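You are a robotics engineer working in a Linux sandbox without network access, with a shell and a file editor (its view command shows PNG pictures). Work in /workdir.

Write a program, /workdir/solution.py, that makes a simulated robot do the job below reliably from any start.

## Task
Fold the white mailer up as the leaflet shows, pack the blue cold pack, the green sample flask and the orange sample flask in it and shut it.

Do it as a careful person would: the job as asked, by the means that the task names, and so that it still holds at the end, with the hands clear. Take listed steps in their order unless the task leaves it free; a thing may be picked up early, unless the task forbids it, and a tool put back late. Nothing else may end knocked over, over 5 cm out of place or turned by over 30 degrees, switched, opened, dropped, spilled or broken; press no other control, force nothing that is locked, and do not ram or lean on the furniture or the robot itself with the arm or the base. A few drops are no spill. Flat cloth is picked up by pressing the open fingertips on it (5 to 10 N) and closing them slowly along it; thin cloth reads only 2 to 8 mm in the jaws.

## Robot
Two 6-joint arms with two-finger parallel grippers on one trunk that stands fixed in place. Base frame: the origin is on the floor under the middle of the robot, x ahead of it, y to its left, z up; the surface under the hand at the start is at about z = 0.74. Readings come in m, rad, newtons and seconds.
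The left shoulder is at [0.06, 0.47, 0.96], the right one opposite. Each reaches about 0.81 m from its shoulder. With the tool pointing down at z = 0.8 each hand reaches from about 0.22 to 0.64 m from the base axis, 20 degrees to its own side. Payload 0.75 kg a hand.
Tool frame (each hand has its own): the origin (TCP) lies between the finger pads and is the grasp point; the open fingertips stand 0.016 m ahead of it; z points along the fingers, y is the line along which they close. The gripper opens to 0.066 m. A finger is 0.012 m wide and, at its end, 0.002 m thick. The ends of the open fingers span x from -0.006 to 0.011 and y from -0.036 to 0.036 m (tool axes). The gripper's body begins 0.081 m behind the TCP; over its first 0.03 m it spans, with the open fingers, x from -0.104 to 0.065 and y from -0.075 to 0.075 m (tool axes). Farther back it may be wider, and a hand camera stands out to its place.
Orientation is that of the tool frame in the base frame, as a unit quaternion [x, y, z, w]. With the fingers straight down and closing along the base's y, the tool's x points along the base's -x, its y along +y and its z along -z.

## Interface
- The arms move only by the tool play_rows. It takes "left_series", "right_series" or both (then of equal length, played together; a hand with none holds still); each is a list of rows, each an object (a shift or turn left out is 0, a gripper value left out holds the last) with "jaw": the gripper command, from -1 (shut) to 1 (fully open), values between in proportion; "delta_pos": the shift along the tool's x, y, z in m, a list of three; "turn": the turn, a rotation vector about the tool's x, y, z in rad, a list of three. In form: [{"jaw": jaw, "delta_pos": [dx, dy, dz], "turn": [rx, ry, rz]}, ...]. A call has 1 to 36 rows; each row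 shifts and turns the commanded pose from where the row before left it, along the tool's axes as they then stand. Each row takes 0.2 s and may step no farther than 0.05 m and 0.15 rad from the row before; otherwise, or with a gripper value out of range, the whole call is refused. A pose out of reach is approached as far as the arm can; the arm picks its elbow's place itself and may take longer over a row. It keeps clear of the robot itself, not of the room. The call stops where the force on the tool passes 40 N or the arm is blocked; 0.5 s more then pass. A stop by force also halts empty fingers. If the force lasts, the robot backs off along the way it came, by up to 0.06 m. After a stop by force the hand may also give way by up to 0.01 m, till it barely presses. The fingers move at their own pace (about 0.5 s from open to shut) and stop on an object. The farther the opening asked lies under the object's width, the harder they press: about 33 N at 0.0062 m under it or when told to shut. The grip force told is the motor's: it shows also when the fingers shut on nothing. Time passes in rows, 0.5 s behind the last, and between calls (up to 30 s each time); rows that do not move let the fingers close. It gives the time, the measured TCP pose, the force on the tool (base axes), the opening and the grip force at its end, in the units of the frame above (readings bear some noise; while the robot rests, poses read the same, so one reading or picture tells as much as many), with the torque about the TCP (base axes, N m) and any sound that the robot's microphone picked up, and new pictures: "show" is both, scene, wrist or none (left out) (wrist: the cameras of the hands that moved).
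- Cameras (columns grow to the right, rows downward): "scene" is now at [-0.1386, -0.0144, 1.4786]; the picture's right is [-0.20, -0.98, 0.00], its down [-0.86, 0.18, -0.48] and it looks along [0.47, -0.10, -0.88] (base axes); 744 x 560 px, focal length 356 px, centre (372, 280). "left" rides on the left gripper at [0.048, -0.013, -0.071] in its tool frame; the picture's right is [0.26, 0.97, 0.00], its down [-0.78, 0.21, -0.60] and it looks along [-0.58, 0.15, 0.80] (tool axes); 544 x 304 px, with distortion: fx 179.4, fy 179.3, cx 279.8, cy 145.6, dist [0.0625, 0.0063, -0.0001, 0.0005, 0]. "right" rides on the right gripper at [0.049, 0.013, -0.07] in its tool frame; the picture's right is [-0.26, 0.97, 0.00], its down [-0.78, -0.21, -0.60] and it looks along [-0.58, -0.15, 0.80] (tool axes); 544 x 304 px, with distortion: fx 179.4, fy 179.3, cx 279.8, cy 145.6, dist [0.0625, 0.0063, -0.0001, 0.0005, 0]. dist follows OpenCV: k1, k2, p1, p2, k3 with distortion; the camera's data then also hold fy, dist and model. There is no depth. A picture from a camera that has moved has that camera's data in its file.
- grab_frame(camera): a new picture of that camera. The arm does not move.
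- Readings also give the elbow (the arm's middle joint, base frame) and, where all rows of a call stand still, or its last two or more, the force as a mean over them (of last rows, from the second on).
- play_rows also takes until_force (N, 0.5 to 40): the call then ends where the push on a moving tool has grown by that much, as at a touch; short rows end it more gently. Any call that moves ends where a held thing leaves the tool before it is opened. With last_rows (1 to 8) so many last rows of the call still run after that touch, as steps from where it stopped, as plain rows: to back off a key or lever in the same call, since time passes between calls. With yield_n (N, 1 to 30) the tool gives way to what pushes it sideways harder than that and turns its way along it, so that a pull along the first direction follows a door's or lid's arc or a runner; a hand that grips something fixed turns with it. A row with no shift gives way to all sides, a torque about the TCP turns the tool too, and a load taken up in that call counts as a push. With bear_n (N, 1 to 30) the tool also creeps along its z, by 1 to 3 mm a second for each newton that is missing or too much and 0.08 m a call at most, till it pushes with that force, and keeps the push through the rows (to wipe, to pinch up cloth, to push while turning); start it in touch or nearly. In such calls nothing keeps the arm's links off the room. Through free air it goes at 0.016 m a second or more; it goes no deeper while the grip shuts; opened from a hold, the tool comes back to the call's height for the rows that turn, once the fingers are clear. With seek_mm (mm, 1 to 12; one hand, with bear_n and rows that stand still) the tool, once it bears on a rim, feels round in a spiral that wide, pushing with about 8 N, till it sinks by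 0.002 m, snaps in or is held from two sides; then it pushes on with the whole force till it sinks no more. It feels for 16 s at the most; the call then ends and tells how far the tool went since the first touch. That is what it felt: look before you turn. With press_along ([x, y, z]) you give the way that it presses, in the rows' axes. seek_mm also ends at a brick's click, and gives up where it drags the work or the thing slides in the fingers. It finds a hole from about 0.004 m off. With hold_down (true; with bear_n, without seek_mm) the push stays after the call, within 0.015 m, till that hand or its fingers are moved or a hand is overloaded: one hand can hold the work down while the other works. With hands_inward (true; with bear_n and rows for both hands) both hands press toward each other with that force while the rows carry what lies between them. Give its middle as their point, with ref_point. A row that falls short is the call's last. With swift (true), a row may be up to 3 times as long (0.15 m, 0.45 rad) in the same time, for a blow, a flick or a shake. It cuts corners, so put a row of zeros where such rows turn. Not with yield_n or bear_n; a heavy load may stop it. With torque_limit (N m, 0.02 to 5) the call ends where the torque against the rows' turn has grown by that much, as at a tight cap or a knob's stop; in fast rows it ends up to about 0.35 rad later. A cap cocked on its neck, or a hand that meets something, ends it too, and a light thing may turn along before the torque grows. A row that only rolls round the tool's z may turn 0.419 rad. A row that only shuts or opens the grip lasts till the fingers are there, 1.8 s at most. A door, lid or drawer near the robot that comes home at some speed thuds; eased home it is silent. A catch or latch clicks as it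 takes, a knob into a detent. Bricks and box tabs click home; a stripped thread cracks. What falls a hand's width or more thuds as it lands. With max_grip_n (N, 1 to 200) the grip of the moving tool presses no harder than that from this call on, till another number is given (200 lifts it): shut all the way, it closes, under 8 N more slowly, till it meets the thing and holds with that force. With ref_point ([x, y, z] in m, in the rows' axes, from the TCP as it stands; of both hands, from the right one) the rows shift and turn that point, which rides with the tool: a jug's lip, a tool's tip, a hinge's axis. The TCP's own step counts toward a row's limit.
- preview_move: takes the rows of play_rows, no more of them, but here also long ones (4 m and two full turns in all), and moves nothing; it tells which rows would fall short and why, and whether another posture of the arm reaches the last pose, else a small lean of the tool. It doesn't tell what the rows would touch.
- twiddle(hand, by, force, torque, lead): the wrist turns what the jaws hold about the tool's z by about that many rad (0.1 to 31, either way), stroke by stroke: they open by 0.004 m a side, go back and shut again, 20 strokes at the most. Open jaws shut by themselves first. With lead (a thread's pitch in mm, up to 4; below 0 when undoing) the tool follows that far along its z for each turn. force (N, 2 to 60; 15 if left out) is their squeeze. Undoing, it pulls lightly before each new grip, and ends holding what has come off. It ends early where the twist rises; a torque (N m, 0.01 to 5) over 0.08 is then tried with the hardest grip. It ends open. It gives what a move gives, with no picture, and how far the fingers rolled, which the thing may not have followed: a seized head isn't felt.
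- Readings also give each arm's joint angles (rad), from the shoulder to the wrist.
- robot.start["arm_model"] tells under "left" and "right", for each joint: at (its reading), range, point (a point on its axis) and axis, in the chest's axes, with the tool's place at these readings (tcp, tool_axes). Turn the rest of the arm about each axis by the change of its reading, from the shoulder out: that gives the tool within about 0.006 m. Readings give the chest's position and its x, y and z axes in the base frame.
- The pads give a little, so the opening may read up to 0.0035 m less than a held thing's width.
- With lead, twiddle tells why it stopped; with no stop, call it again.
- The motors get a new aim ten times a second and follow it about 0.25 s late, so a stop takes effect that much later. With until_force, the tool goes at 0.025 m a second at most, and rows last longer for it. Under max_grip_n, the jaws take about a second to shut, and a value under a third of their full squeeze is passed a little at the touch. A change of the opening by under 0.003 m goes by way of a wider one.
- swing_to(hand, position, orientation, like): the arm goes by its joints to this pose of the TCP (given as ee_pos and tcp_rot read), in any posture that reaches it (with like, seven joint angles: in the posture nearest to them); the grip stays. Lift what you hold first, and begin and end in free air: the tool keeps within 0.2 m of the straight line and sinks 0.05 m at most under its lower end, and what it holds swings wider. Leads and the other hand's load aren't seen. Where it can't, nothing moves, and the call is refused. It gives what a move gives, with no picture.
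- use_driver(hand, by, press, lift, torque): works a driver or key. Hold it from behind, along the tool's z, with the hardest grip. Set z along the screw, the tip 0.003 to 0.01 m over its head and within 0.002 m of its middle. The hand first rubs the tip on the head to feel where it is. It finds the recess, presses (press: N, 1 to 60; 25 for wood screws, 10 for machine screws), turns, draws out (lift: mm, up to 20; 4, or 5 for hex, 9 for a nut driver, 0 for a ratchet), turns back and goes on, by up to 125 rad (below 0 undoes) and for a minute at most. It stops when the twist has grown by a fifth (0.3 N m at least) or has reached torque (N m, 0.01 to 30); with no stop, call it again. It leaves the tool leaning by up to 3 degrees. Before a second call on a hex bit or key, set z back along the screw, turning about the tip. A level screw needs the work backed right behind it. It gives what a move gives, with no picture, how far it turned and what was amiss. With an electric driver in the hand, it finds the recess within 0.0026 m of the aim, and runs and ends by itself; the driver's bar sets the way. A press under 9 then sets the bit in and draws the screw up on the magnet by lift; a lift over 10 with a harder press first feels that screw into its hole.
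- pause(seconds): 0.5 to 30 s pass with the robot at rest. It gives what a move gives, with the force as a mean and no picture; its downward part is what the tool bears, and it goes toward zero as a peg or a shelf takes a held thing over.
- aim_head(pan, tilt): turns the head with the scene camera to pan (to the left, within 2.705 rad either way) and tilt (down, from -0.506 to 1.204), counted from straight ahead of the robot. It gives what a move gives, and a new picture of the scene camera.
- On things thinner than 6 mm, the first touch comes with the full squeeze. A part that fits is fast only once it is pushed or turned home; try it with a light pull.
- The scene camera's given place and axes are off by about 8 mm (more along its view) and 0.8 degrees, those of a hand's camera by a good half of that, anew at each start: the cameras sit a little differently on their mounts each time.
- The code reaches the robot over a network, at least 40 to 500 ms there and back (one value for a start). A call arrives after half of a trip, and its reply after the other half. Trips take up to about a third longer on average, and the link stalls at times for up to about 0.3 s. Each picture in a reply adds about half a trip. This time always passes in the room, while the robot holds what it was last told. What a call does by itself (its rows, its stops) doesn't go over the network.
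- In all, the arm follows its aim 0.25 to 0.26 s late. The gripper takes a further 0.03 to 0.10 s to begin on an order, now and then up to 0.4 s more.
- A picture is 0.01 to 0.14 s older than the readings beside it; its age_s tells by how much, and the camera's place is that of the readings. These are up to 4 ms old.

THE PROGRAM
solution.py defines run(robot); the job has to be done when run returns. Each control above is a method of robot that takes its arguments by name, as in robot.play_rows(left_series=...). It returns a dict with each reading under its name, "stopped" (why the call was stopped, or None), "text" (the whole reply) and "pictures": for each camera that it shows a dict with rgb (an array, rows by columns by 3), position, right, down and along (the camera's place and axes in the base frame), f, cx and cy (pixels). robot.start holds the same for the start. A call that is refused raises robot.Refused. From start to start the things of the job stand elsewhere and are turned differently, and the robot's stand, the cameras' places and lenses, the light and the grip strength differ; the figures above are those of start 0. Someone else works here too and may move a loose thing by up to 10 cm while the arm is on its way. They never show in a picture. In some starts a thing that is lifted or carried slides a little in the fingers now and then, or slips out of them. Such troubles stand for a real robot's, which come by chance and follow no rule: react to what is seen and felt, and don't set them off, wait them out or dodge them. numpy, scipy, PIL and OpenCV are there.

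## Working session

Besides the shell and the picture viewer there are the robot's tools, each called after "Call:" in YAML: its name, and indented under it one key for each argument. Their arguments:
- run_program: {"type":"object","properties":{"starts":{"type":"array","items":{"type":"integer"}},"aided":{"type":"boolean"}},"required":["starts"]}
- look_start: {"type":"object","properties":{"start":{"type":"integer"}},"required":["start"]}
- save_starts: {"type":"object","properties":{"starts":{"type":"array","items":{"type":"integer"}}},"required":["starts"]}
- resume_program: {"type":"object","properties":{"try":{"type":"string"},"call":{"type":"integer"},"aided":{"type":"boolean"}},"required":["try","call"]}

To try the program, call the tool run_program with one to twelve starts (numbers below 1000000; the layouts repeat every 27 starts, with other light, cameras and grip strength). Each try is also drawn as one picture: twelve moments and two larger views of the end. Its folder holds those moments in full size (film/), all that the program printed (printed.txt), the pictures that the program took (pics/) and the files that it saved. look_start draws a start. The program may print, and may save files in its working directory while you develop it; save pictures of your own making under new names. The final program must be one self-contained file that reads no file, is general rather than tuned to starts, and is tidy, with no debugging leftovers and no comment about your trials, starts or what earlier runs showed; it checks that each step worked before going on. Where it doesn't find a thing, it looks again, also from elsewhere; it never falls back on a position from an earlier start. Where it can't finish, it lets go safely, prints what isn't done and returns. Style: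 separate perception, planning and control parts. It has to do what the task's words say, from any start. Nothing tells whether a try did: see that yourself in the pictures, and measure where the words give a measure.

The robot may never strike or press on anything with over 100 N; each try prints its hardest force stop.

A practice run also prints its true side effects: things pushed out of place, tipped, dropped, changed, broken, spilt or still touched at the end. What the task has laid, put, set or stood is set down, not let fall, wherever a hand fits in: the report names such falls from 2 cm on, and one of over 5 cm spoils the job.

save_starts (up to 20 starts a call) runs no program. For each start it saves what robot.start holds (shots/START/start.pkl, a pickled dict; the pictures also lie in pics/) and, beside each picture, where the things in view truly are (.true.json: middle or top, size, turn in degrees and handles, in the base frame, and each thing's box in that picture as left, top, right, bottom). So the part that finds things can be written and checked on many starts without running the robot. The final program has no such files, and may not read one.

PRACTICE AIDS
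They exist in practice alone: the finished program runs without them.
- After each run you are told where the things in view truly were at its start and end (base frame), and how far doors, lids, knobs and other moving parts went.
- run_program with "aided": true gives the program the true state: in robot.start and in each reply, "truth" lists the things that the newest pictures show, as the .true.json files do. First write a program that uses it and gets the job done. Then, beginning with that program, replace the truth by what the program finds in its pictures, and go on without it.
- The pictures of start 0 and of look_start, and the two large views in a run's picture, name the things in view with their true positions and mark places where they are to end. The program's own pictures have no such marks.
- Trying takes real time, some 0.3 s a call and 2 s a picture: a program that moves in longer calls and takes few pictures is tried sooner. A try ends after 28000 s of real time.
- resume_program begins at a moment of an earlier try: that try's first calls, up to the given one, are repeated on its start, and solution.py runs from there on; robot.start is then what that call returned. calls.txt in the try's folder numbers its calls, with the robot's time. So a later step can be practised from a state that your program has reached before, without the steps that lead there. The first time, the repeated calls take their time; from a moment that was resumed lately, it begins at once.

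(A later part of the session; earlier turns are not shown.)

```bash
cd /workdir; ls runs/064_start13 | head -80 | tr '\n' ' '; echo; ls tmp | tr '\n' ' '; echo; cat dev/mk.sh dev/dry.py dev/off.py dev/l.sh; cat runs/064_start13/log.txt | cut -c1-190
```

```text
calls.txt ck107.pkl ck127.pkl ck83.pkl film film.png log.txt pics printed.txt shot054_scene.pkl shot056_scene.pkl shot058_scene.pkl shot061_scene.pkl shot063_scene.pkl shot065_scene.pkl shot067_scene.pkl shot069_scene.pkl shot071_scene.pkl shot073_scene.pkl shot075_scene.pkl shot077_scene.pkl shot079_scene.pkl shot081_scene.pkl shot083_scene.pkl shot086_scene.pkl shot088_scene.pkl shot090_scene.pkl shot092_scene.pkl shot094_scene.pkl shot096_scene.pkl shot099_scene.pkl shot101_scene.pkl shot107_scene.pkl shot109_scene.pkl shot111_scene.pkl shot113_scene.pkl shot115_scene.pkl shot117_scene.pkl shot119_scene.pkl shot121_scene.pkl shot123_scene.pkl shot125_scene.pkl shot127_scene.pkl solution.py 
D.pkl a.png b.png blank.png d1.py dry e.py geo.py hist k1.py k2.py l1.py last_r.py lay.py lay0.png lay1.png leaf.png m.png m0.png m1.png m1.py m12.png m18.png m2.py m24.png m6.png outline.py p1.py r.py r1.py r_096.py r_AB.py r_long.py rect.py ref.npy run.py steps_096.py t.py t1.py t2.py t3.py t4.py t5.py t6.py v1.py w1.png w3.png 
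cat > tmp/last_r.py
cat src/[0-9]_*.py dev/harness.py dev/steps.py tmp/last_r.py > solution.py
n=$(ls -d runs/* | tail -1 | sed 's/runs.//;s/_.*//'); cat dev/steps.py tmp/last_r.py > tmp/hist/after_$n.py
[ "$1" = n ] || python3 dev/dry.py
"""kinematic dry run of solution.py from a checkpoint: catches errors and unreachable poses"""
import sys,os,traceback,pickle,re,numpy as np
os.makedirs('/workdir/tmp/dry',exist_ok=True); os.chdir('/workdir/tmp/dry')
src=open('/workdir/solution.py').read(); G={'__name__':'sol','DRY':True}; exec(compile(src,'solution.py','exec'),G)
out=sys.stdout
class Fake:
    class Refused(Exception): pass
    def __init__(s): s.start={}; s.q=None; s.t=0; s.w={'left':.066,'right':.066}; s.pics=pickle.load(open('/workdir/shots/13/start.pkl','rb'))['pictures']
    def reply(s,pics=()):
        r={'time_s':s.t,'stopped':None,'text':'','pictures':{c:s.pics[c] for c in pics}}
        for h,a in s.job.rig.arms.items():
            P=a.chain.read_pose(a.goal_q); q=np.zeros(7); q[[0,1,3,4,5,6]]=a.goal_q
            r.update({h+'_gripper_force':0,h+'_ee_pos':P[:3,3],h+'_tcp_rot':G['Rotation'].from_matrix(P[:3,:3]).as_quat(),h+'_joint angles':q,h+'_ft_force':-a.push,h+'_wrist_torque':[0,0,0],h+'_grip_width':s.w[h]})
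        return r
    def play_rows(s,**k):
        for h in ('left','right'):
            for r in k.get(h+'_series',[]):
                if 'jaw' in r: s.w[h]=.06 if k.get('max_grip_n',200)<20 else (r['jaw']+1)*.033
        s.t+=.2*len(k.get('left_series') or k['right_series'])+.7; return s.reply()
    def pause(s,seconds): s.t+=seconds; return s.reply()
    def grab_frame(s,camera): return {'pictures':{camera:s.pics[camera]},'text':''}
_step=G['Arm']._step
def step(a,q,jaw=None):
    lim=min((q-a.chain.limits[:,0]).min(),(a.chain.limits[:,1]-q).min())
    if abs(q[4])<.28 or lim<.08: print('  ! singular/limit',a.hand,'call',f.job.rig.robot.n+1,q.round(2).tolist(),file=out)
    _step(a,q,jaw)
G['Arm']._step=step
f=Fake(); b=G['begin']
def begin(robot,ck=None):
    f.job=b(robot,ck); return f.job
G['begin']=begin
try: G['run'](f); print('dry ok, sim s',round(f.t),file=out)
except Exception: print(''.join(traceback.format_exc().splitlines(True)[-7:]),file=out)
"""offline access to the code with a checkpoint's calibration"""
import sys,pickle,numpy as np,glob
src=''.join(open(f).read() for f in sorted(glob.glob('/workdir/src/[0-9]_*.py')))+open('/workdir/dev/harness.py').read()+open('/workdir/dev/steps.py').read()
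exec(compile(src,'all','exec'),globals())
d=pickle.load(open('/workdir/runs/053_start13/ck85.pkl','rb')); CH={}
for h in HANDS: CH[h]=Chain.__new__(Chain); CH[h].__dict__.update(d['chains'][h])
def sols(h,pose):
    c=CH[h]; out=[]; reach=pose[:3,3]-.2*pose[:3,2]-c.shoulder; hd=np.arctan2(reach[1],reach[0])*c.axes[0][2]
    for r4 in (-1.5,0,1.5):
        for p in (-1,1):
            for r6 in (-2,0,2):
                q,m=c.joints(pose,np.array([hd,.4,1.3,r4,p,r6]))
                if m<.001 and q[2]>0 and not any(abs(q-o).max()<.05 for o in out): out.append(q)
    return out
cat $(ls -d /workdir/runs/* | tail -1)/log.txt
#54 t0 grab scene base [0.294, -0.242, 0.741] yaw -2 tilt 0 | Lo=6 Lt=14 Li=19 
#56 moved  pl [ 305.4 -213.3    0.3] tip [ -0.9 200.8  47.5] goal [  0.7 203.5  45.2] Lo=8.4 Lt=13.6 Li=26.7 B=-0.4 lid=None F [ 5. -8. -5.] w2
#58 presented  pl [ 303.2 -211.5    0.5] tip [-14.5 201.2  79.1] goal [-13.1 201.8  76.6] Lo=8.9 Lt=13.1 Li=26.8 B=-1.5 lid=None F [ 3. -6. -7.] w2
      base [0.298, -0.213, 0.774] yaw 0 tilt 16 | F=4 B=-2 Lo=9 Lt=13 Li=27
#61 laid  pl [ 305.6 -205.1   -0.4] tip [ -1.7 201.   37.4] goal [ -1.8 195.3  41.2] Lo=6.1 Lt=13.9 Li=37.5 B=7.9 lid=5.6 F [-4.  8.  4.] w2
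      base [0.3, -0.207, 0.756] yaw 0 tilt 7 | B=8 LFe=5 LBe=2 Lo=6 Lt=14 Li=38 lid=6 Rw=1 flap=1
#63 45  pl [ 298.7 -206.5   -2.1] tip [235.  -46.2 147.9] goal [231.7 -41.5 155.3] Li=38.5 B=27.7 lid=12.1 LBe=1.4 RBe=0.0 F [11.  0. -7.] w0
   clear 45 f+/flap 2; f-/flap -1
#65 70  pl [ 298.5 -206.9   -1.9] tip [142.  -47.1 194.9] goal [138.3 -45.1 197.2] Li=39.1 B=59.6 lid=9.8 LBe=-1.6 RBe=0.0 F [ 9. -1. -6.] w0
   clear 70 f+/lid 3; f+/flap -1; f-/flap -1
#67 100  pl [ 297.6 -206.8   -2.4] tip [ 44.  -29.7 144.7] goal [ 42.3 -29.8 145.6] Li=39.2 B=93.3 lid=7.1 LBe=-1.4 RBe=0.0 F [-6. -2.  4.] w0
   clear 100 f+/lid -1; f-/lid -1
#69 down  pl [ 295.6 -207.1   -2.4] tip [ 16.3 -18.2  44.7] goal [ 11.2 -14.6  44.9] Li=39.3 B=135.2 lid=0.7 LBe=-1.4 RBe=-0.8 F [8. 2. 0.] w0
   clear 142 f+/back -1; f-/back -1
#71 press -15  pl [ 292.6 -206.9   -3.1] tip [ 12.8 -17.9  41.8] goal [ 14.4 -14.5  44.9] Li=39.5 B=139.3 lid=0.7 LBe=-5.6 RBe=-5.5 F [ 7. -2.  8.] w0
     est 143.4977953570992
#73 press -29  pl [ 289.8 -206.3   -3.7] tip [ 10.9 -18.4  37.3] goal [ 17.3 -14.7  44.9] Li=40.0 B=144.7 lid=0.8 LBe=-16.0 RBe=-16.0 F [11. -2. 14.] w0
     est 148.05023534809914
#75 press -38  pl [ 286.  -206.3   -4.6] tip [  7.5 -17.7  33.8] goal [ 21.4 -14.1  44.9] Li=40.3 B=148.5 lid=0.9 LBe=-26.7 RBe=-26.7 F [11. -2. 18.] w0
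     est 152.54822057147084
#77 press -44  pl [ 286.  -206.3   -4.6] tip [  5.9 -17.9  31.2] goal [ 21.4 -14.1  44.9] Li=40.3 B=151.2 lid=-2.7 LBe=-36.4 RBe=-36.4 F [12. -2. 20.] w0
     est 155.4250444300838
#79 press -48  pl [ 284.2 -206.3   -5. ] tip [  4.6 -17.9  27.7] goal [ 23.3 -13.8  44.9] Li=40.5 B=154.8 lid=-9.5 LBe=-50.5 RBe=-50.5 F [14. -1. 18.] w0
     est 158.96665111906816
#81 press -54  pl [ 280.  -206.3   -5.8] tip [  2.4 -18.2  23. ] goal [ 27.6 -13.1  44.9] Li=40.7 B=159.9 lid=-19.7 LBe=-67.9 RBe=-67.9 F [14.  0. 15.] w0
     est 163.89290011581963
#83 rest  pl [ 283.6 -208.2   -4.8] tip [ 75.  -15.5  60.3] goal [ 75.4 -14.8  64.3] Li=40.7 B=92.3 lid=-4.7 LBe=-32.6 RBe=-32.6 F [-9. -4.  2.] w0
      base [0.278, -0.21, 0.742] yaw -5 tilt 1 | B=92 LFe=1 LBe=-33 RBe=-33 Lt=9 Li=41 lid=-5 Rw=-1 flap=1
== checkpoint 83 
#86 nose up  pl [ 341.1 -178.    -2.7] tip [-100.7  -67.8  146.3] goal [-101.2  -64.8  148.9] Li=37.1 F=1.0 B=92.6 lid=None F [ 0. -6.  1.] w66
      base [0.336, -0.18, 0.774] yaw -3 tilt 27 | F=1 B=93 LFe=1 LBe=-29 Lo=2 Lt=8 Li=37
#88 in  pl [ 343.1 -177.6   -2.2] tip [-65.9 -65.2  84.6] goal [-67.1 -63.   85.6] Li=37.7 F=1.5 B=92.5 lid=None F [-1. -2. -7.] w66
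   clear in 
#90 shut  pl [ 347.5 -176.8   -1.2] tip [-70.2 -62.8  86.6] goal [-72.6 -62.8  85.6] Li=38.5 F=22.6 B=90.0 lid=None F [-0.  3. -0.] w2
#92 45  pl [ 344.5 -177.6   -1.2] tip [-69.2 -62.6  74.4] goal [-70.  -61.9  75.3] Li=37.9 F=38.8 B=90.0 lid=None F [-5. -4.  1.] w2
#94 65  pl [ 343.5 -176.6   -0.5] tip [-65.2 -62.5  61.7] goal [-65.8 -61.9  62.5] Li=38.1 F=58.8 B=89.8 lid=None F [-5. -4.  1.] w2
#96 92  pl [ 345.5 -176.4    0.1] tip [-58.4 -62.2  41.9] goal [-58.1 -61.5  43.5] Li=37.8 F=86.2 B=87.9 lid=None F [-7. -3.  2.] w2
#99 lean  pl [ 345.5 -175.2    0.8] tip [-61.6 -60.7  42.9] goal [-58.9 -61.9  43.5] Li=39.5 F=81.0 B=87.6 lid=None F [4. 6. 0.] w4
      base [0.34, -0.177, 0.748] yaw 1 tilt 5 | F=81 B=88 LFe=-1 LBe=-24 RBe=-29 Lo=0 Lt=10 Li=40 Ro=-1
#101 hard  pl [ 343.5 -175.8    0.7] tip [-59.1 -60.4  42.9] goal [-56.8 -61.5  43.5] Li=39.5 F=85.8 B=87.4 lid=None F [ 3.  7. -0.] w2
#107 let go  pl [ 336.5 -191.2    3.8] tip [-59.3 -62.3  30.5] goal [-52.1 -43.4  43.5] Li=20.5 F=89.7 B=85.9 lid=None F [2. 2. 6.] w2
      base [0.331, -0.193, 0.741] yaw 4 tilt 0 | F=90 B=86 LBe=-25 RBe=-29 Li=20
== checkpoint 107 
#109 start  pl [ 336.5 -191.2    3.8] tip [-93.  118.2  29.3] goal [-92.9 116.9  27. ] LFe=-1.3 F=89.7 B=85.9 lid=None F [-3.  9.  3.] w0
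#111 20  pl [ 336.7 -192.2    3.6] tip [-58.1 131.8  28.3] goal [-49.6 132.9  27. ] LFe=20.9 F=90.0 B=85.9 lid=None F [-8.  8.  3.] w0
   clear 20 f+/left front ear -1
#113 100  pl [ 336.7 -192.2    3.6] tip [-15.1  92.2  27.1] goal [-16.3  88.4  27. ] LFe=95.3 F=90.1 B=85.9 lid=None F [-5. 10.  4.] w0
   clear 100 f+/left front ear 1; f-/left front ear 0
#115 143  pl [ 336.5 -192.2    3.8] tip [-23.7  63.4  27.2] goal [-29.1  59.7  27. ] LFe=133.8 F=90.0 B=85.9 lid=None F [-6. 13.  4.] w0
   clear 143 f+/left front ear 1; f-/left front ear -1
#117 rest  pl [ 336.3 -192.2    4.1] tip [-14.3 171.8  77.8] goal [-12.8 172.8  77. ] LFe=69.2 F=90.0 B=85.9 lid=None F [  5. -10.  -4.] w0
      base [0.331, -0.194, 0.741] yaw 4 tilt 0 | F=90 B=86 LFe=69 LBe=-25 Li=20
#119 start  pl [ 336.1 -192.2    4.1] tip [ 95.7 111.   28.5] goal [ 97.3 110.5  27. ] LBe=-22.8 F=90.0 B=86.0 lid=None F [-9. 10.  4.] w0
#121 20  pl [ 335.9 -192.2    4.1] tip [ 50.7 132.8  25.5] goal [ 49.4 132.1  27. ] LBe=16.9 F=90.1 B=93.0 lid=None F [ 8. -8. -8.] w0
   clear 20 f-/left back ear -1
#123 100  pl [ 335.5 -192.2    4.3] tip [20.1 96.4 26.9] goal [16.9 87.3 27. ] LBe=87.7 F=90.1 B=92.2 lid=None F [-2.  7.  7.] w0 left hand out of reach, approached as far as the arm can: ro
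   clear 100 f+/left back ear 0; f-/left back ear -1
#125 143  pl [ 335.5 -192.2    4.3] tip [32.4 67.1 28.6] goal [30.1 58.5 27. ] LBe=137.7 F=90.1 B=83.9 lid=-4.6 F [-3. 13.  5.] w0
   clear 143 f+/left back ear 1; f-/left front ear -1; f-/left back ear 2; rail/left wing -1
#127 rest  pl [ 335.5 -192.2    4.3] tip [17.2 87.3 25.9] goal [ 15.2 171.7  77. ] LBe=99.9 F=90.1 B=82.0 lid=None F [ 6. -9. -9.] w0 left hand out of reach, approached as far as the arm can
      base [0.33, -0.194, 0.741] yaw 4 tilt 0 | F=90 B=82 LFe=69 LBe=100 Li=20
== checkpoint 127 
```

```bash
cd /workdir; cat dev/design.py; for r in 053 066 067; do echo == $r; grep -v clear runs/${r}_start13/log.txt | cut -c1-170; done
```

```text
"""offline design of hand orientations"""
exec(open('/workdir/dev/off.py').read())
from scipy.spatial import cKDTree
np.set_printoptions(precision=2)
def _f2():
    P=[]
    for d in np.r_[0,6,12,np.arange(20,90,9.)]:
        h=min(5+22*d/67,27); c=4*max(0,1-d/67); t=min(2.4+25.6*d/62,28)
        P.append(np.array([[c+i*h,j*t,17-d] for i in (-1,0,1) for j in (0,1)])*MM)
    return np.vstack(P)
F2=_f2(); BODY2={'rail':_box((-23,23),(-75,75),(89,117),14),'cube':_box((40,63),(-25,25),(87,107),14),'mount':_box((-120,-23),(-25,25),(107,152),16),'wrist':_box((-32,32),(-32,32),(117,240),22)}
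def cloud2(pose,width):
    f=F2+Y*max(width,0)/2; return {k:carry(pose,p) for k,p in {'f':np.vstack([f,f*[1,-1,1]]),**BODY2}.items()}
DEEP=np.tile(17-F2[:,2]*1e3,2)
def arm_cloud(hand,pose,width,q=None):
    c=CH[hand]; q=c.posture(pose) if q is None else q; P=[*cloud2(pose,width).values()]
    if q is not None:
        pts=c.links(q)[2]; line=np.linspace(pts[4],pts[2],12); P+= [line+d*.03 for d in (X,-X,Y,-Y,Z,-Z)]
    return np.vstack(P)
def obstacles(p):
    """distance of points to the plate, the wall, the leaflet, the tank and the nozzle"""
    return {'plate':np.maximum(p[:,0]-.167,p[:,2]-.83).min(),'wall':(p[:,1]+.57).min(),'tank':np.maximum(np.hypot(p[:,0]-.515,p[:,1]-.245)-.085,p[:,2]-.825).min(),
            'nozzle':np.maximum(np.hypot(p[:,0]-.31,p[:,1]-.2)-.075,p[:,2]-.79).min(),'leaflet':np.maximum(.65-p[:,0],p[:,2]-1.05).min()}
def margins(hand,pose,m,width,q0,touch=(),other=None,ignore=()):
    """name -> (value, wanted)"""
    c=CH[hand]; q,miss=c.joints(pose,q0); out={'miss':(-miss*3e3,0),'q5':(abs(q[4])*60,22),'q3':(q[2]*60,30),'lim':(min((q-c.limits[:,0])[[0,1,3,4,5]].min(),(c.limits[:,1]-q).min())*60,12)}
    C=cloud2(pose,width); allp=np.vstack(list(C.values())); cut=np.cumsum([len(v) for v in C.values()])[:-1]
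    for name in PANELS:
        if name in ignore: continue
        d=m.distance(name,allp)*1e3
        for part,dd in zip(C,np.split(d,cut)):
            if part=='f':
                if name in touch: out[f'f/{name}']=((dd-.05*DEEP)[DEEP>15].min()*2,0)
                else: out[f'f/{name}']=(dd.min(),4)
            else: out[f'{part}/{name}']=(dd.min(),14)
    body=allp[cut[0]:]; out['table']=((body[:,2].min()-TABLE)*1e3,28); out['f/table']=(((C['f'][:,2]-TABLE)*1e3-.1*DEEP)[DEEP>15].min(),0)
    for k,v in obstacles(allp).items(): out[k]=(v*1e3,20)
    if other is not None: out['other']=(other.query(arm_cloud(hand,pose,width,q))[0].min()*1e3,28)
    return out,q
def ori(x): return x[0],np.hypot(x[1],x[2]),np.degrees(np.arctan2(x[2],x[1]))
def bad(out,slack=.5): return '; '.join(f'{k} {v:.0f}' for k,(v,w) in out.items() if v<w-slack)
def design(hand,stages,guess,stay=.03,smooth=.06,other=None,fix=()):
    """stages: dicts with p (point in the mailer's frame, mm), m, width, touch, point; guess: (heading, lean, toward) each"""
    other=None if other is None else cKDTree(other); prev=None; q=None; res=[]
    for st_,g in zip(stages,guess):
        m=st_['m']; x0=np.array([g[0],g[1]*cs(g[2])[0],g[1]*cs(g[2])[1]],float); oth=cKDTree(st_['other']) if 'other' in st_ else other
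        def pose(x): h,l,t=ori(x); return hand_pose(m.point(*st_['p']),h+m.place[2],l,t+m.place[2],st_.get('point',TIP))
        if q is None or st_.get('fresh'):
            q=CH[hand].posture(pose(x0))
            if q is None: q=(sols(hand,pose(x0)) or [np.array([0,.4,1.3,0,1.4,0])])[0]
        ev=lambda x: margins(hand,pose(x),m,st_.get('width',0),q,st_.get('touch',()),oth,st_.get('ignore',()))
        def r(x): return np.r_[[max(w-v,0) for v,w in ev(x)[0].values()],stay*(x-x0)*[.5,1,1],smooth*(x-(x0 if prev is None else prev))*[.5,1,1]]
        x=x0 if stay>9 else optimize.least_squares(r,x0,diff_step=None,x_scale=5,max_nfev=25,jac=lambda x:np.stack([(r(x+d)-r(x-d))/2 for d in np.eye(3)],1)).x
        out,q=ev(x); prev=x; res.append(pose(x)); print(st_.get('tag',''),np.round(st_['p']),np.round(ori(x)),'q',q,bad(out),flush=True)
    return res
def check(hand,poses,ms,width=0,touch=(),other=None,q=None):
    other=None if other is None else cKDTree(other)
    for i,(p,m) in enumerate(zip(poses,ms)):
        if q is None: q=CH[hand].posture(p)
        if q is None: q=(sols(hand,p) or [np.array([0,.4,1.3,0,1.4,0])])[0]
        out,q=margins(hand,p,m,width[i] if np.ndim(width) else width,q,touch,other); print(i,'q',q,bad(out))
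def MF(S,**f): return Mailer(S,{LONG[k]:v for k,v in f.items()})
def ear_point(s,wall,t,r=43,w=27,off=5):
    c,n=cs(t); return wall*(59-r*n+off*c),s*(90+r*c+off*n),w
== 053
#26 t0 grab scene base [0.295, -0.243, 0.741] yaw -2 tilt 0 | 
#28 held  pl [ 300.6 -241.1   -1.8] tip [  2.4 -23.5   1.5] goal [  0.  -20.2   3. ] Lo=0.0 Lt=-0.0 Li=None F [ 2.  0. 16.] w66
#32 at edge  pl [ 300.4 -242.7   -2.1] tip [ -6.5 245.9  -0.5] goal [ -1.4 250.1  -0.8] Lo=0.2 Lt=-0.1 Li=-0.1 F [-8. 26. 16.] w66
#34 8  pl [ 300.4 -242.9   -2.1] tip [ -6.4 245.1  14.1] goal [ -1.4 249.1  20.9] Lo=2.1 Lt=3.6 Li=3.4 F [ 2.  6. -6.] w66
      depth 0.20890379872773224
#36 2  pl [ 300.4 -242.9   -2.1] tip [ -6.6 245.6   3.8] goal [ -1.4 250.3   4.7] Lo=-0.0 Lt=1.5 Li=1.6 F [2. 6. 5.] w66
      depth -0.35925455593877054
#38 off  pl [ 300.4 -242.9   -2.1] tip [ -2.4 260.7   0.6] goal [ -1.5 260.8   5. ] Lo=0.0 Lt=1.1 Li=1.2 F [  6. -12.  -6.] w66
      gap 3.085277255269303
#44 at edge  pl [ 300.4 -242.9   -2.1] tip [  1.  250.4   0.2] goal [ -0.  246.    0.1] Lo=0.0 Lt=1.1 Li=1.2 F [-4. 17. 11.] w66
#46 up  pl [ 300.4 -243.1   -2. ] tip [ -3.1 241.2  11.7] goal [  0.6 243.2  12. ] Lo=4.7 Lt=2.9 Li=2.6 F [ 6. -7. -6.] w66
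#48 in  pl [ 300.4 -243.1   -2. ] tip [ -1.7 229.5  15.5] goal [  0.6 232.5  11.6] Lo=6.8 Lt=3.7 Li=3.3 F [ 1. -2.  3.] w66
#50 shut  pl [ 299.6 -241.3   -1.8] tip [ -1.6 204.9  40.7] goal [  2.1 208.6  36.1] Lo=8.6 Lt=13.8 Li=16.6 F [-0. -4.  2.] w2
#52 free  pl [ 300.6 -240.1   -1.8] tip [ -1.9 204.2  40.6] goal [  1.2 207.4  36.1] Lo=7.9 Lt=13.9 Li=18.2 F [-0. -3.  3.] w2
== checkpoint 53 
#55 moved  pl [ 302.6 -228.9   -0.1] tip [ -2.  203.9  47.6] goal [ -4.1 207.9  40.6] Lo=9.5 Lt=11.8 Li=17.3 F [ 2. -1.  4.] w2
base [0.297, -0.231, 0.744] yaw 0 tilt 1 | F=0 B=-1 RFe=1 RBe=0 Lo=10 Lt=12 Li=17 Ro=1
#57 presented  pl [ 295.8 -224.3    0.3] tip [-13.5 203.4  77.2] goal [-12.4 203.4  75.6] Lo=9.4 Lt=12.1 Li=17.9 F [ 5. -7. -6.] w2
base [0.29, -0.226, 0.775] yaw 0 tilt 16 | F=2 B=-1 RFe=1 RBe=0 Lo=9 Lt=12 Li=18 []
#60 laid  pl [ 299.7 -219.1    1.5] tip [286.1 -67.   64.2] goal [277.5 -63.3  50.6] B=2.9 lid=2.7 flap=0.2 Lo=-0.4 F [ 7. -2.  5.] w0
base [0.294, -0.221, 0.758] yaw 2 tilt 8 | B=3 LFe=1 RBe=0 Lt=1 Li=6 lid=3 Rw=1
#62 held  pl [ 299.5 -218.3    1.2] tip [  2.1 151.3   5.8] goal [  3.6 151.3   3. ] B=8.5 lid=6.2 flap=0.8 Lo=5.3 F [-3.  5. 18.] w66
base [0.294, -0.22, 0.753] yaw 1 tilt 6 | F=1 B=8 LFe=5 LBe=4 Lo=5 Lt=2 Li=6 lid=6 Rw=1 flap=1
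#64 35  pl [ 300.7 -218.1    1.5] tip [250.6 -57.7 114.2] goal [247.3 -51.6 122.8] B=19.2 lid=13.3 flap=1.3 Lo=6.8 F [12. -1. -8.] w0
#66 55  pl [ 300.5 -218.4    1.2] tip [199.5 -52.6 173.3] goal [196.2 -48.8 180.4] B=40.8 lid=13.6 flap=1.3 Lo=4.4 F [11. -2. -6.] w0
#68 72  pl [ 300.4 -218.5    1.7] tip [136.6 -48.1 195.6] goal [133.3 -46.9 200.2] B=62.6 lid=9.9 flap=1.3 Lo=3.6 F [10. -2. -6.] w0
#70 90  pl [ 300.5 -218.9    1.8] tip [ 69.5 -39.3 190.1] goal [ 68.3 -39.8 194. ] B=82.3 lid=8.5 flap=1.2 Lo=0.3 F [10.  1. -6.] w0
#72 110  pl [ 300.5 -218.9    1.8] tip [ 10.6 -32.6 162.5] goal [  9.5 -33.3 165.3] B=103.4 lid=8.1 flap=1.1 Lo=-0.1 F [ 9.  0. -5.] w0
#74 130  pl [ 300.5 -218.9    1.8] tip [-34.8 -29.5 127.4] goal [-36.6 -30.  130.2] B=124.0 lid=7.3 flap=1.0 Lo=-0.1 F [ 8.  2. -4.] w0
#76 145  pl [ 299.6 -218.8    1.4] tip [-61.9 -31.   99.3] goal [-65.5 -30.5 101.1] B=136.4 lid=10.6 flap=1.0 Lo=-0.1 F [ 8.  2. -2.] w0
#78 155  pl [ 298.6 -219.3    0.9] tip [-73.8 -30.5  79.6] goal [-80.7 -30.3  77.7] B=139.6 lid=20.5 flap=-2.4 Lo=-0.1 F [ 7. -1.  5.] w0
#80 rest  pl [ 298.5 -219.5    0.5] tip [140.7 -42.5 195.2] goal [141.6 -45.6 199.5] B=75.1 lid=7.0 flap=-1.2 Lo=-0.1 F [-8.  1.  4.] w0
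#82 again  pl [ 297.5 -219.6    0.6] tip [-74.5 -29.1  79.8] goal [-81.1 -29.8  77.7] B=138.6 lid=22.1 flap=-3.5 Lo=-0.1 F [ 6. -1.  6.] w0
#85 rest after dwell  pl [ 297.5 -219.5    0.5] tip [140.  -43.7 195.1] goal [141.3 -46.5 199.5] B=82.0 lid=8.5 flap=-1.1 Lo=-0.1 F [-8.  0.  3.] w0
== checkpoint 85 
== 066
#108 t0 grab scene base [0.33, -0.192, 0.742] yaw 4 tilt 0 | F=90 B=86 LBe=-25 RBe=-30 Lo=1 Li=21 
#110 start  pl [ 335.1 -191.2    4.1] tip [-86.6 125.1  29.7] goal [-86.8 123.7  27. ] LFe=-1.3 F=90.0 B=86.2 lid=None F [-4. 10.  2.] w0
#112 90  pl [ 335.3 -192.     3.5] tip [-18.9  98.1  26.9] goal [-16.3  96.7  27. ] LFe=87.8 F=90.5 B=86.2 lid=None F [-7. 10.  3.] w0
#114 158  pl [ 334.5 -192.2    3.8] tip [-28.8  58.2  27.8] goal [-37.1  53.9  27. ] LFe=153.1 F=90.3 B=86.2 lid=None F [-4. 13.  4.] w0
#116 rest  pl [ 334.3 -192.2    4.1] tip [-11.3 164.3  66.4] goal [-10.6 165.2  67. ] LFe=79.9 F=90.3 B=86.2 lid=None F [  5. -10.  -4.] w0
      base [0.329, -0.194, 0.741] yaw 4 tilt 0 | F=90 B=86 LFe=80 LBe=-25 Li=20
#118 start  pl [ 334.3 -192.2    4.1] tip [ 95.4 111.9  28.8] goal [ 97.1 110.6  27. ] LBe=-24.0 F=90.3 B=86.3 lid=None F [-8.  9.  3.] w0
#120 20  pl [ 334.1 -192.     4.2] tip [ 51.  132.3  24.8] goal [ 49.5 131.8  27. ] LBe=16.7 F=90.3 B=93.3 lid=None F [ 8. -7. -6.] w0
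#122 98  pl [ 333.3 -191.5    4.6] tip [26.8 92.5 27.4] goal [17.5 87.9 27. ] LBe=93.7 F=90.6 B=92.3 lid=None F [-5. 11.  4.] w0
#124 rest  pl [ 333.1 -191.5    4.6] tip [ 21.9 176.3  67.2] goal [ 22.9 177.3  67. ] LBe=47.0 F=90.6 B=92.3 lid=None F [ 6. -7. -6.] w0
      base [0.328, -0.193, 0.741] yaw 5 tilt 0 | F=91 B=92 LFe=80 LBe=47 Li=20
#126 start  pl [ 333.1 -191.5    4.6] tip [ 44.5 133.8  43.4] goal [ 45.4 131.1  42. ] LBe=47.0 F=90.6 B=92.3 lid=None F [-4. 10.  2.] w0
#128 100  pl [ 333.1 -191.5    4.6] tip [22.1 90.8 33.7] goal [15.8 87.5 30. ] LBe=96.9 F=90.6 B=91.9 lid=-5.1 F [-3. 14.  5.] w0
#130 152  pl [ 333.5 -192.1    4.4] tip [31.7 56.2 30.6] goal [33.8 55.1 30. ] LBe=141.8 F=90.5 B=79.3 lid=-5.6 F [-7. 17.  3.] w0
#132 rest  pl [ 330.7 -190.3    6.1] tip [ 19.  161.5  75.1] goal [ 19.1 161.4  75.3] LBe=73.3 F=90.4 B=79.3 lid=None F [  4. -11.  -4.] w0
      base [0.325, -0.192, 0.741] yaw 6 tilt 0 | F=90 B=79 LFe=72 LBe=73 Li=20
== checkpoint 132 
#134 in  pl [ 331.1 -190.5    5.9] tip [ -2.4 207.   37. ] goal [ -1.1 207.   34.4] Lo=0.0 Lt=0.1 Li=20.5 LFe=72.1 LBe=73.3 F=90.5 B=79.3 F [-3.  5.  5.] w66
#136 shut  pl [ 331.1 -190.3    5.9] tip [ -2.3 203.5  38. ] goal [ -1.2 206.8  34.4] Lo=5.3 Lt=6.2 Li=31.9 LFe=72.1 LBe=73.2 F=90.5 B=79.4 F [-1.  3.  4.] w2
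#138 20  pl [ 330.9 -188.7    6.5] tip [ -1.9 191.7  65. ] goal [  0.9 190.6  69.4] Lo=17.1 Lt=8.0 Li=32.1 LFe=73.3 LBe=73.2 F=87.8 B=80.1 F [ 1. -2. -8.] w2
#140 40  pl [ 332.3 -187.7    6.3] tip [ -0.8 171.6  96.1] goal [ -1.4 168.3  97. ] Lo=33.0 Lt=6.4 Li=29.0 LFe=82.0 LBe=73.4 F=88.2 B=82.3 F [-5. 11.  0.] w2
#142 60  pl [ 332.5 -188.3    5.7] tip [ -1.5 148.6 115.5] goal [ -3.1 143.5 116.2] Lo=52.1 Lt=2.4 Li=20.8 LFe=86.3 LBe=81.0 F=89.2 B=82.3 F [-6. 15. -0.] w2
#144 85  pl [ 332.5 -189.3    5.7] tip [ -1.  111.  128.1] goal [ -2.7 107.3 127.5] Lo=78.5 Lt=-4.1 Li=7.8 LFe=88.7 LBe=87.1 F=89.7 B=81.8 F [-9. 19. -1.] w2
#146 off  pl [ 332.6 -189.6    5.5] tip [ -3.9 117.2 167.4] goal [ -3.2 115.5 171.8] Lo=None Lt=1.1 Li=20.6 LFe=85.0 LBe=74.3 F=89.8 B=81.7 F [ 0. -1. -5.] w30
      base [0.327, -0.191, 0.744] yaw 5 tilt 2 | F=90 B=82 LFe=85 LBe=74 RBe=-29 Lt=1 Li=21 Ro=2
#148 nudge  pl [ 334.5 -192.3    3.9] tip [ 33.9 131.3 140.9] goal [ 29.7 128.8 140. ] F=90.3 B=88.6 lid=None Lw=31.7 F [ 9. -9. -1.] w0
#150 nudged  pl [ 331.9 -191.1    5.4] tip [ 54.8 174.4 163.7] goal [ 57.2 172.1 165. ] F=90.2 B=88.1 lid=None Lw=12.0 F [ 6. -8. -3.] w0
      base [0.326, -0.193, 0.743] yaw 5 tilt 1 | F=90 B=88 LFe=80 RBe=-29 Lt=1 Li=20 Ro=1 Lw=12 Rw=-1
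== checkpoint 150 
#152 (205, 95)  pl [ 332.1 -191.1    5.4] tip [ -1.9 205.6  97.6] goal [ -0.5 205.   95. ] Lo=16.1 Lt=1.1 Li=20.5 LFe=None LBe=72.8 F=90.1 B=87.8 F [ 2. -0.  4.] w0
#154 (153, 87)  pl [ 332.3 -191.3    5.2] tip [ -1.4 154.1  87.8] goal [ -0.6 152.9  86.7] Lo=16.7 Lt=1.1 Li=20.5 LFe=80.4 LBe=72.8 F=90.0 B=87.7 F [-5.  9.  1.] w0
#156 (125, 99)  pl [ 332.3 -191.3    5.2] tip [ -1.2 126.5  98.9] goal [ -0.  124.5  98.5] Lo=17.0 Lt=1.1 Li=20.5 LFe=80.5 LBe=72.8 F=90.0 B=87.6 F [-6. 10.  1.] w0
#158 slid  pl [ 313.4 -123.7   -2.4] tip [-15.4 122.3  99.4] goal [-13.5 122.7  98.5] Lo=20.9 Lt=1.1 Li=20.5 LFe=80.0 LBe=73.3 F=89.2 B=85.8 F [ 5. -8. -4.] w0
      base [0.308, -0.125, 0.741] yaw -2 tilt 0 | F=89 B=86 LFe=80 LBe=73 Lo=21 Lt=1 Li=20 Ro=1 Lw=12
== checkpoint 158 
#160 (97, 103)  pl [ 313.4 -123.7   -2.4] tip [ -1.6 107.7  99.9] goal [ -0.9 105.5  99.1] Lo=20.9 Lt=1.1 Li=20.5 LFe=80.1 LBe=73.3 F=89.3 B=85.8 F [-6.  9.  0.] w20
#162 (71, 103)  pl [ 313.4 -123.7   -2.3] tip [-1.8 93.9 96.6] goal [ 0.  92.5 95.5] Lo=20.9 Lt=1.1 Li=20.5 LFe=80.2 LBe=73.3 F=89.3 B=None F [-6. 11.  1.] w45
#164 (50, 100)  pl [ 313.4 -123.7   -2.4] tip [-1.7 81.2 92.5] goal [-0.  79.8 91.5] Lo=20.9 Lt=1.1 Li=20.5 LFe=80.3 LBe=73.3 F=89.3 B=85.8 F [-7. 11.  0.] w62
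#166 (39, 84)  pl [ 313.4 -123.7   -2.4] tip [-0.8 71.3 76.6] goal [-0.  69.8 75.2] Lo=20.9 Lt=1.1 Li=20.5 LFe=80.4 LBe=73.3 F=89.4 B=85.8 F [-6. 12.  1.] w62
#168 (41, 62)  pl [ 313.4 -123.7   -2.4] tip [ 0.  71.6 56.1] goal [-0.  70.1 54.7] Lo=20.9 Lt=1.1 Li=20.5 LFe=None LBe=73.3 F=89.4 B=85.8 F [-5. 14.  0.] w60
#170 (50, 45)  pl [ 313.4 -123.7   -2.4] tip [-0.5 75.2 42.9] goal [-0.  73.8 41.7] Lo=23.7 Lt=1.1 Li=20.5 LFe=None LBe=73.3 F=89.5 B=85.6 F [-5. 13.  2.] w48
== checkpoint 170 
#172 in  pl [ 313.4 -123.7   -2.4] tip [-0.2 81.9 38.2] goal [-0.  81.  37.1] Lo=23.7 Lt=1.1 Li=20.5 F=89.6 B=85.6 F [-7. 15.  2.] w34
#174 shut  pl [ 313.4 -123.7   -2.4] tip [ 0.5 90.2 38.3] goal [ 0. 90. 38.] Lo=23.7 Lt=1.1 Li=20.5 F=89.6 B=85.6 F [-5. 11.  1.] w2
      base [0.308, -0.125, 0.741] yaw -2 tilt 0 | F=90 B=86 LBe=73 Lo=24 Lt=1 Li=20 Ro=1 lid=-5 Lw=12
#176 wait  pl [ 313.4 -123.7   -2.4] tip [ 0.6 90.9 38.2] goal [ 0. 90. 38.] Lo=23.7 Lt=1.0 Li=20.5 F=89.6 B=85.6 F [-6. 14.  0.] w2
#177 wait  pl [ 313.4 -123.7   -2.4] tip [ 0.6 90.9 38.2] goal [ 0. 90. 38.] Lo=23.7 Lt=1.0 Li=20.5 F=89.5 B=85.6 F [-6. 14.  0.] w2
== 067
#151 t0 grab scene base [0.327, -0.193, 0.743] yaw 5 tilt 1 | F=90 B=88 LFe=80 RBe=-29 Lt=1 Li=20 Ro=1 Lw=12 Rw=-1 
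#153 (262, 35)  pl [ 328.7 -189.3    4.8] tip [  0.2 259.4  38. ] goal [  0.7 259.9  35. ] Lo=24.3 Lt=1.1 Li=20.5 LFe=79.8 LBe=None F=85.7 B=85.5 F [-4.  5.  4.] w0
#155 (198, 40)  pl [ 328.5 -189.3    4.5] tip [ -0.1 198.   43.9] goal [ -0.6 198.   40. ] Lo=27.1 Lt=1.1 Li=20.5 LFe=79.8 LBe=73.8 F=85.7 B=84.7 F [-4.  5.  0.] w0
#157 (180, 51)  pl [ 328.5 -189.5    4.4] tip [  0.7 180.3  56.1] goal [ -0.4 179.8  51.5] Lo=36.2 Lt=2.1 Li=22.8 LFe=79.8 LBe=75.1 F=85.7 B=82.3 F [-4.  8.  3.] w0
#159 (157, 78)  pl [ 328.1 -189.5    4.6] tip [  0.5 159.9  76.9] goal [  1.  157.2  78.1] Lo=49.5 Lt=2.5 Li=22.9 LFe=83.0 LBe=78.3 F=85.6 B=79.9 F [ 0.  1. -6.] w0
#161 (127, 95)  pl [ 327.9 -189.5    4.6] tip [ -0.3 129.9  96.5] goal [  0.2 127.2  95.5] Lo=65.0 Lt=3.4 Li=24.6 LFe=85.8 LBe=83.2 F=85.6 B=79.8 F [-6. 11.  1.] w0
#165 slid  pl [ 318.2 -126.5   -2.1] tip [-17.4 129.2  96.2] goal [-17.  127.9  95.5] Lo=66.1 Lt=3.1 Li=23.4 LFe=88.3 LBe=84.0 F=90.7 B=81.0 F [ 5. -8. -4.] w0
      base [0.313, -0.128, 0.741] yaw -2 tilt 0 | F=91 B=81 LFe=88 LBe=84 Lo=66 Lt=3 Li=23 Ro=1 Lw=12
== checkpoint 165 
#167 (97, 103)  pl [ 318.2 -126.5   -2.1] tip [ -1.7 108.2 100.4] goal [ -0.9 105.5  99.1] Lo=82.1 Lt=3.2 Li=23.5 LFe=None LBe=87.7 F=90.6 B=80.7 F [-6. 10.  1.] w20
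#169 (71, 103)  pl [ 318.2 -126.5   -2.1] tip [ 1.3 95.7 97.4] goal [-0.  92.5 95.5] Lo=90.3 Lt=8.5 Li=31.9 LFe=None LBe=90.0 F=90.6 B=80.7 F [-5. 12.  2.] w45
#171 (50, 100)  pl [ 318.2 -126.5   -2.1] tip [ 3.3 84.6 93.8] goal [-0.  79.8 91.5] Lo=90.3 Lt=16.0 Li=46.2 LFe=None LBe=90.1 F=90.5 B=80.7 F [-7. 15.  1.] w61
#173 (39, 84)  pl [ 318.2 -126.5   -2.1] tip [ 3.4 73.  78.7] goal [-0.  69.8 75.2] Lo=90.3 Lt=26.1 Li=58.0 LFe=None LBe=90.1 F=90.5 B=80.7 F [-6. 13.  4.] w62
#175 (41, 62)  pl [ 318.2 -126.5   -2.1] tip [ 3.2 71.6 59.4] goal [-0.  70.1 54.7] Lo=90.3 Lt=27.3 Li=80.7 LFe=None LBe=90.0 F=90.5 B=80.7 F [-3. 11.  4.] w60
#177 (50, 45)  pl [ 318.2 -126.3   -2. ] tip [ 1.6 73.9 46.5] goal [ 0.2 73.6 41.7] Lo=86.6 Lt=24.6 Li=105.2 LFe=None LBe=88.8 F=90.5 B=80.7 F [-7. 14.  4.] w48
== checkpoint 177 
#179 in  pl [ 317.6 -126.3   -2. ] tip [ 2.  80.  42.3] goal [ 0.6 81.  37.1] Lo=89.3 Lt=22.5 Li=122.1 F=90.5 B=80.8 F [-6. 14.  2.] w35
#181 shut  pl [ 317.6 -126.5   -2. ] tip [ 1.5 89.5 40.7] goal [ 0.  90.2 38. ] Lo=90.4 Lt=57.2 Li=122.3 F=90.5 B=81.0 F [-6. 14.  1.] w8
      base [0.312, -0.128, 0.742] yaw -2 tilt 0 | F=90 B=81 LBe=90 RBe=-26 Lo=90 Lt=57 Li=122 Ro=0 Lw=12
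#183 wait  pl [ 317.6 -126.3   -2. ] tip [ 1.2 89.4 40.6] goal [ 0. 90. 38.] Lo=90.4 Lt=57.6 Li=121.9 F=90.5 B=81.2 F [-4.  9.  2.] w8
#184 wait  pl [ 317.6 -126.3   -2. ] tip [ 1.2 89.4 40.6] goal [ 0. 90. 38.] Lo=90.4 Lt=57.7 Li=121.9 F=90.5 B=81.2 F [-4.  9.  2.] w8
```

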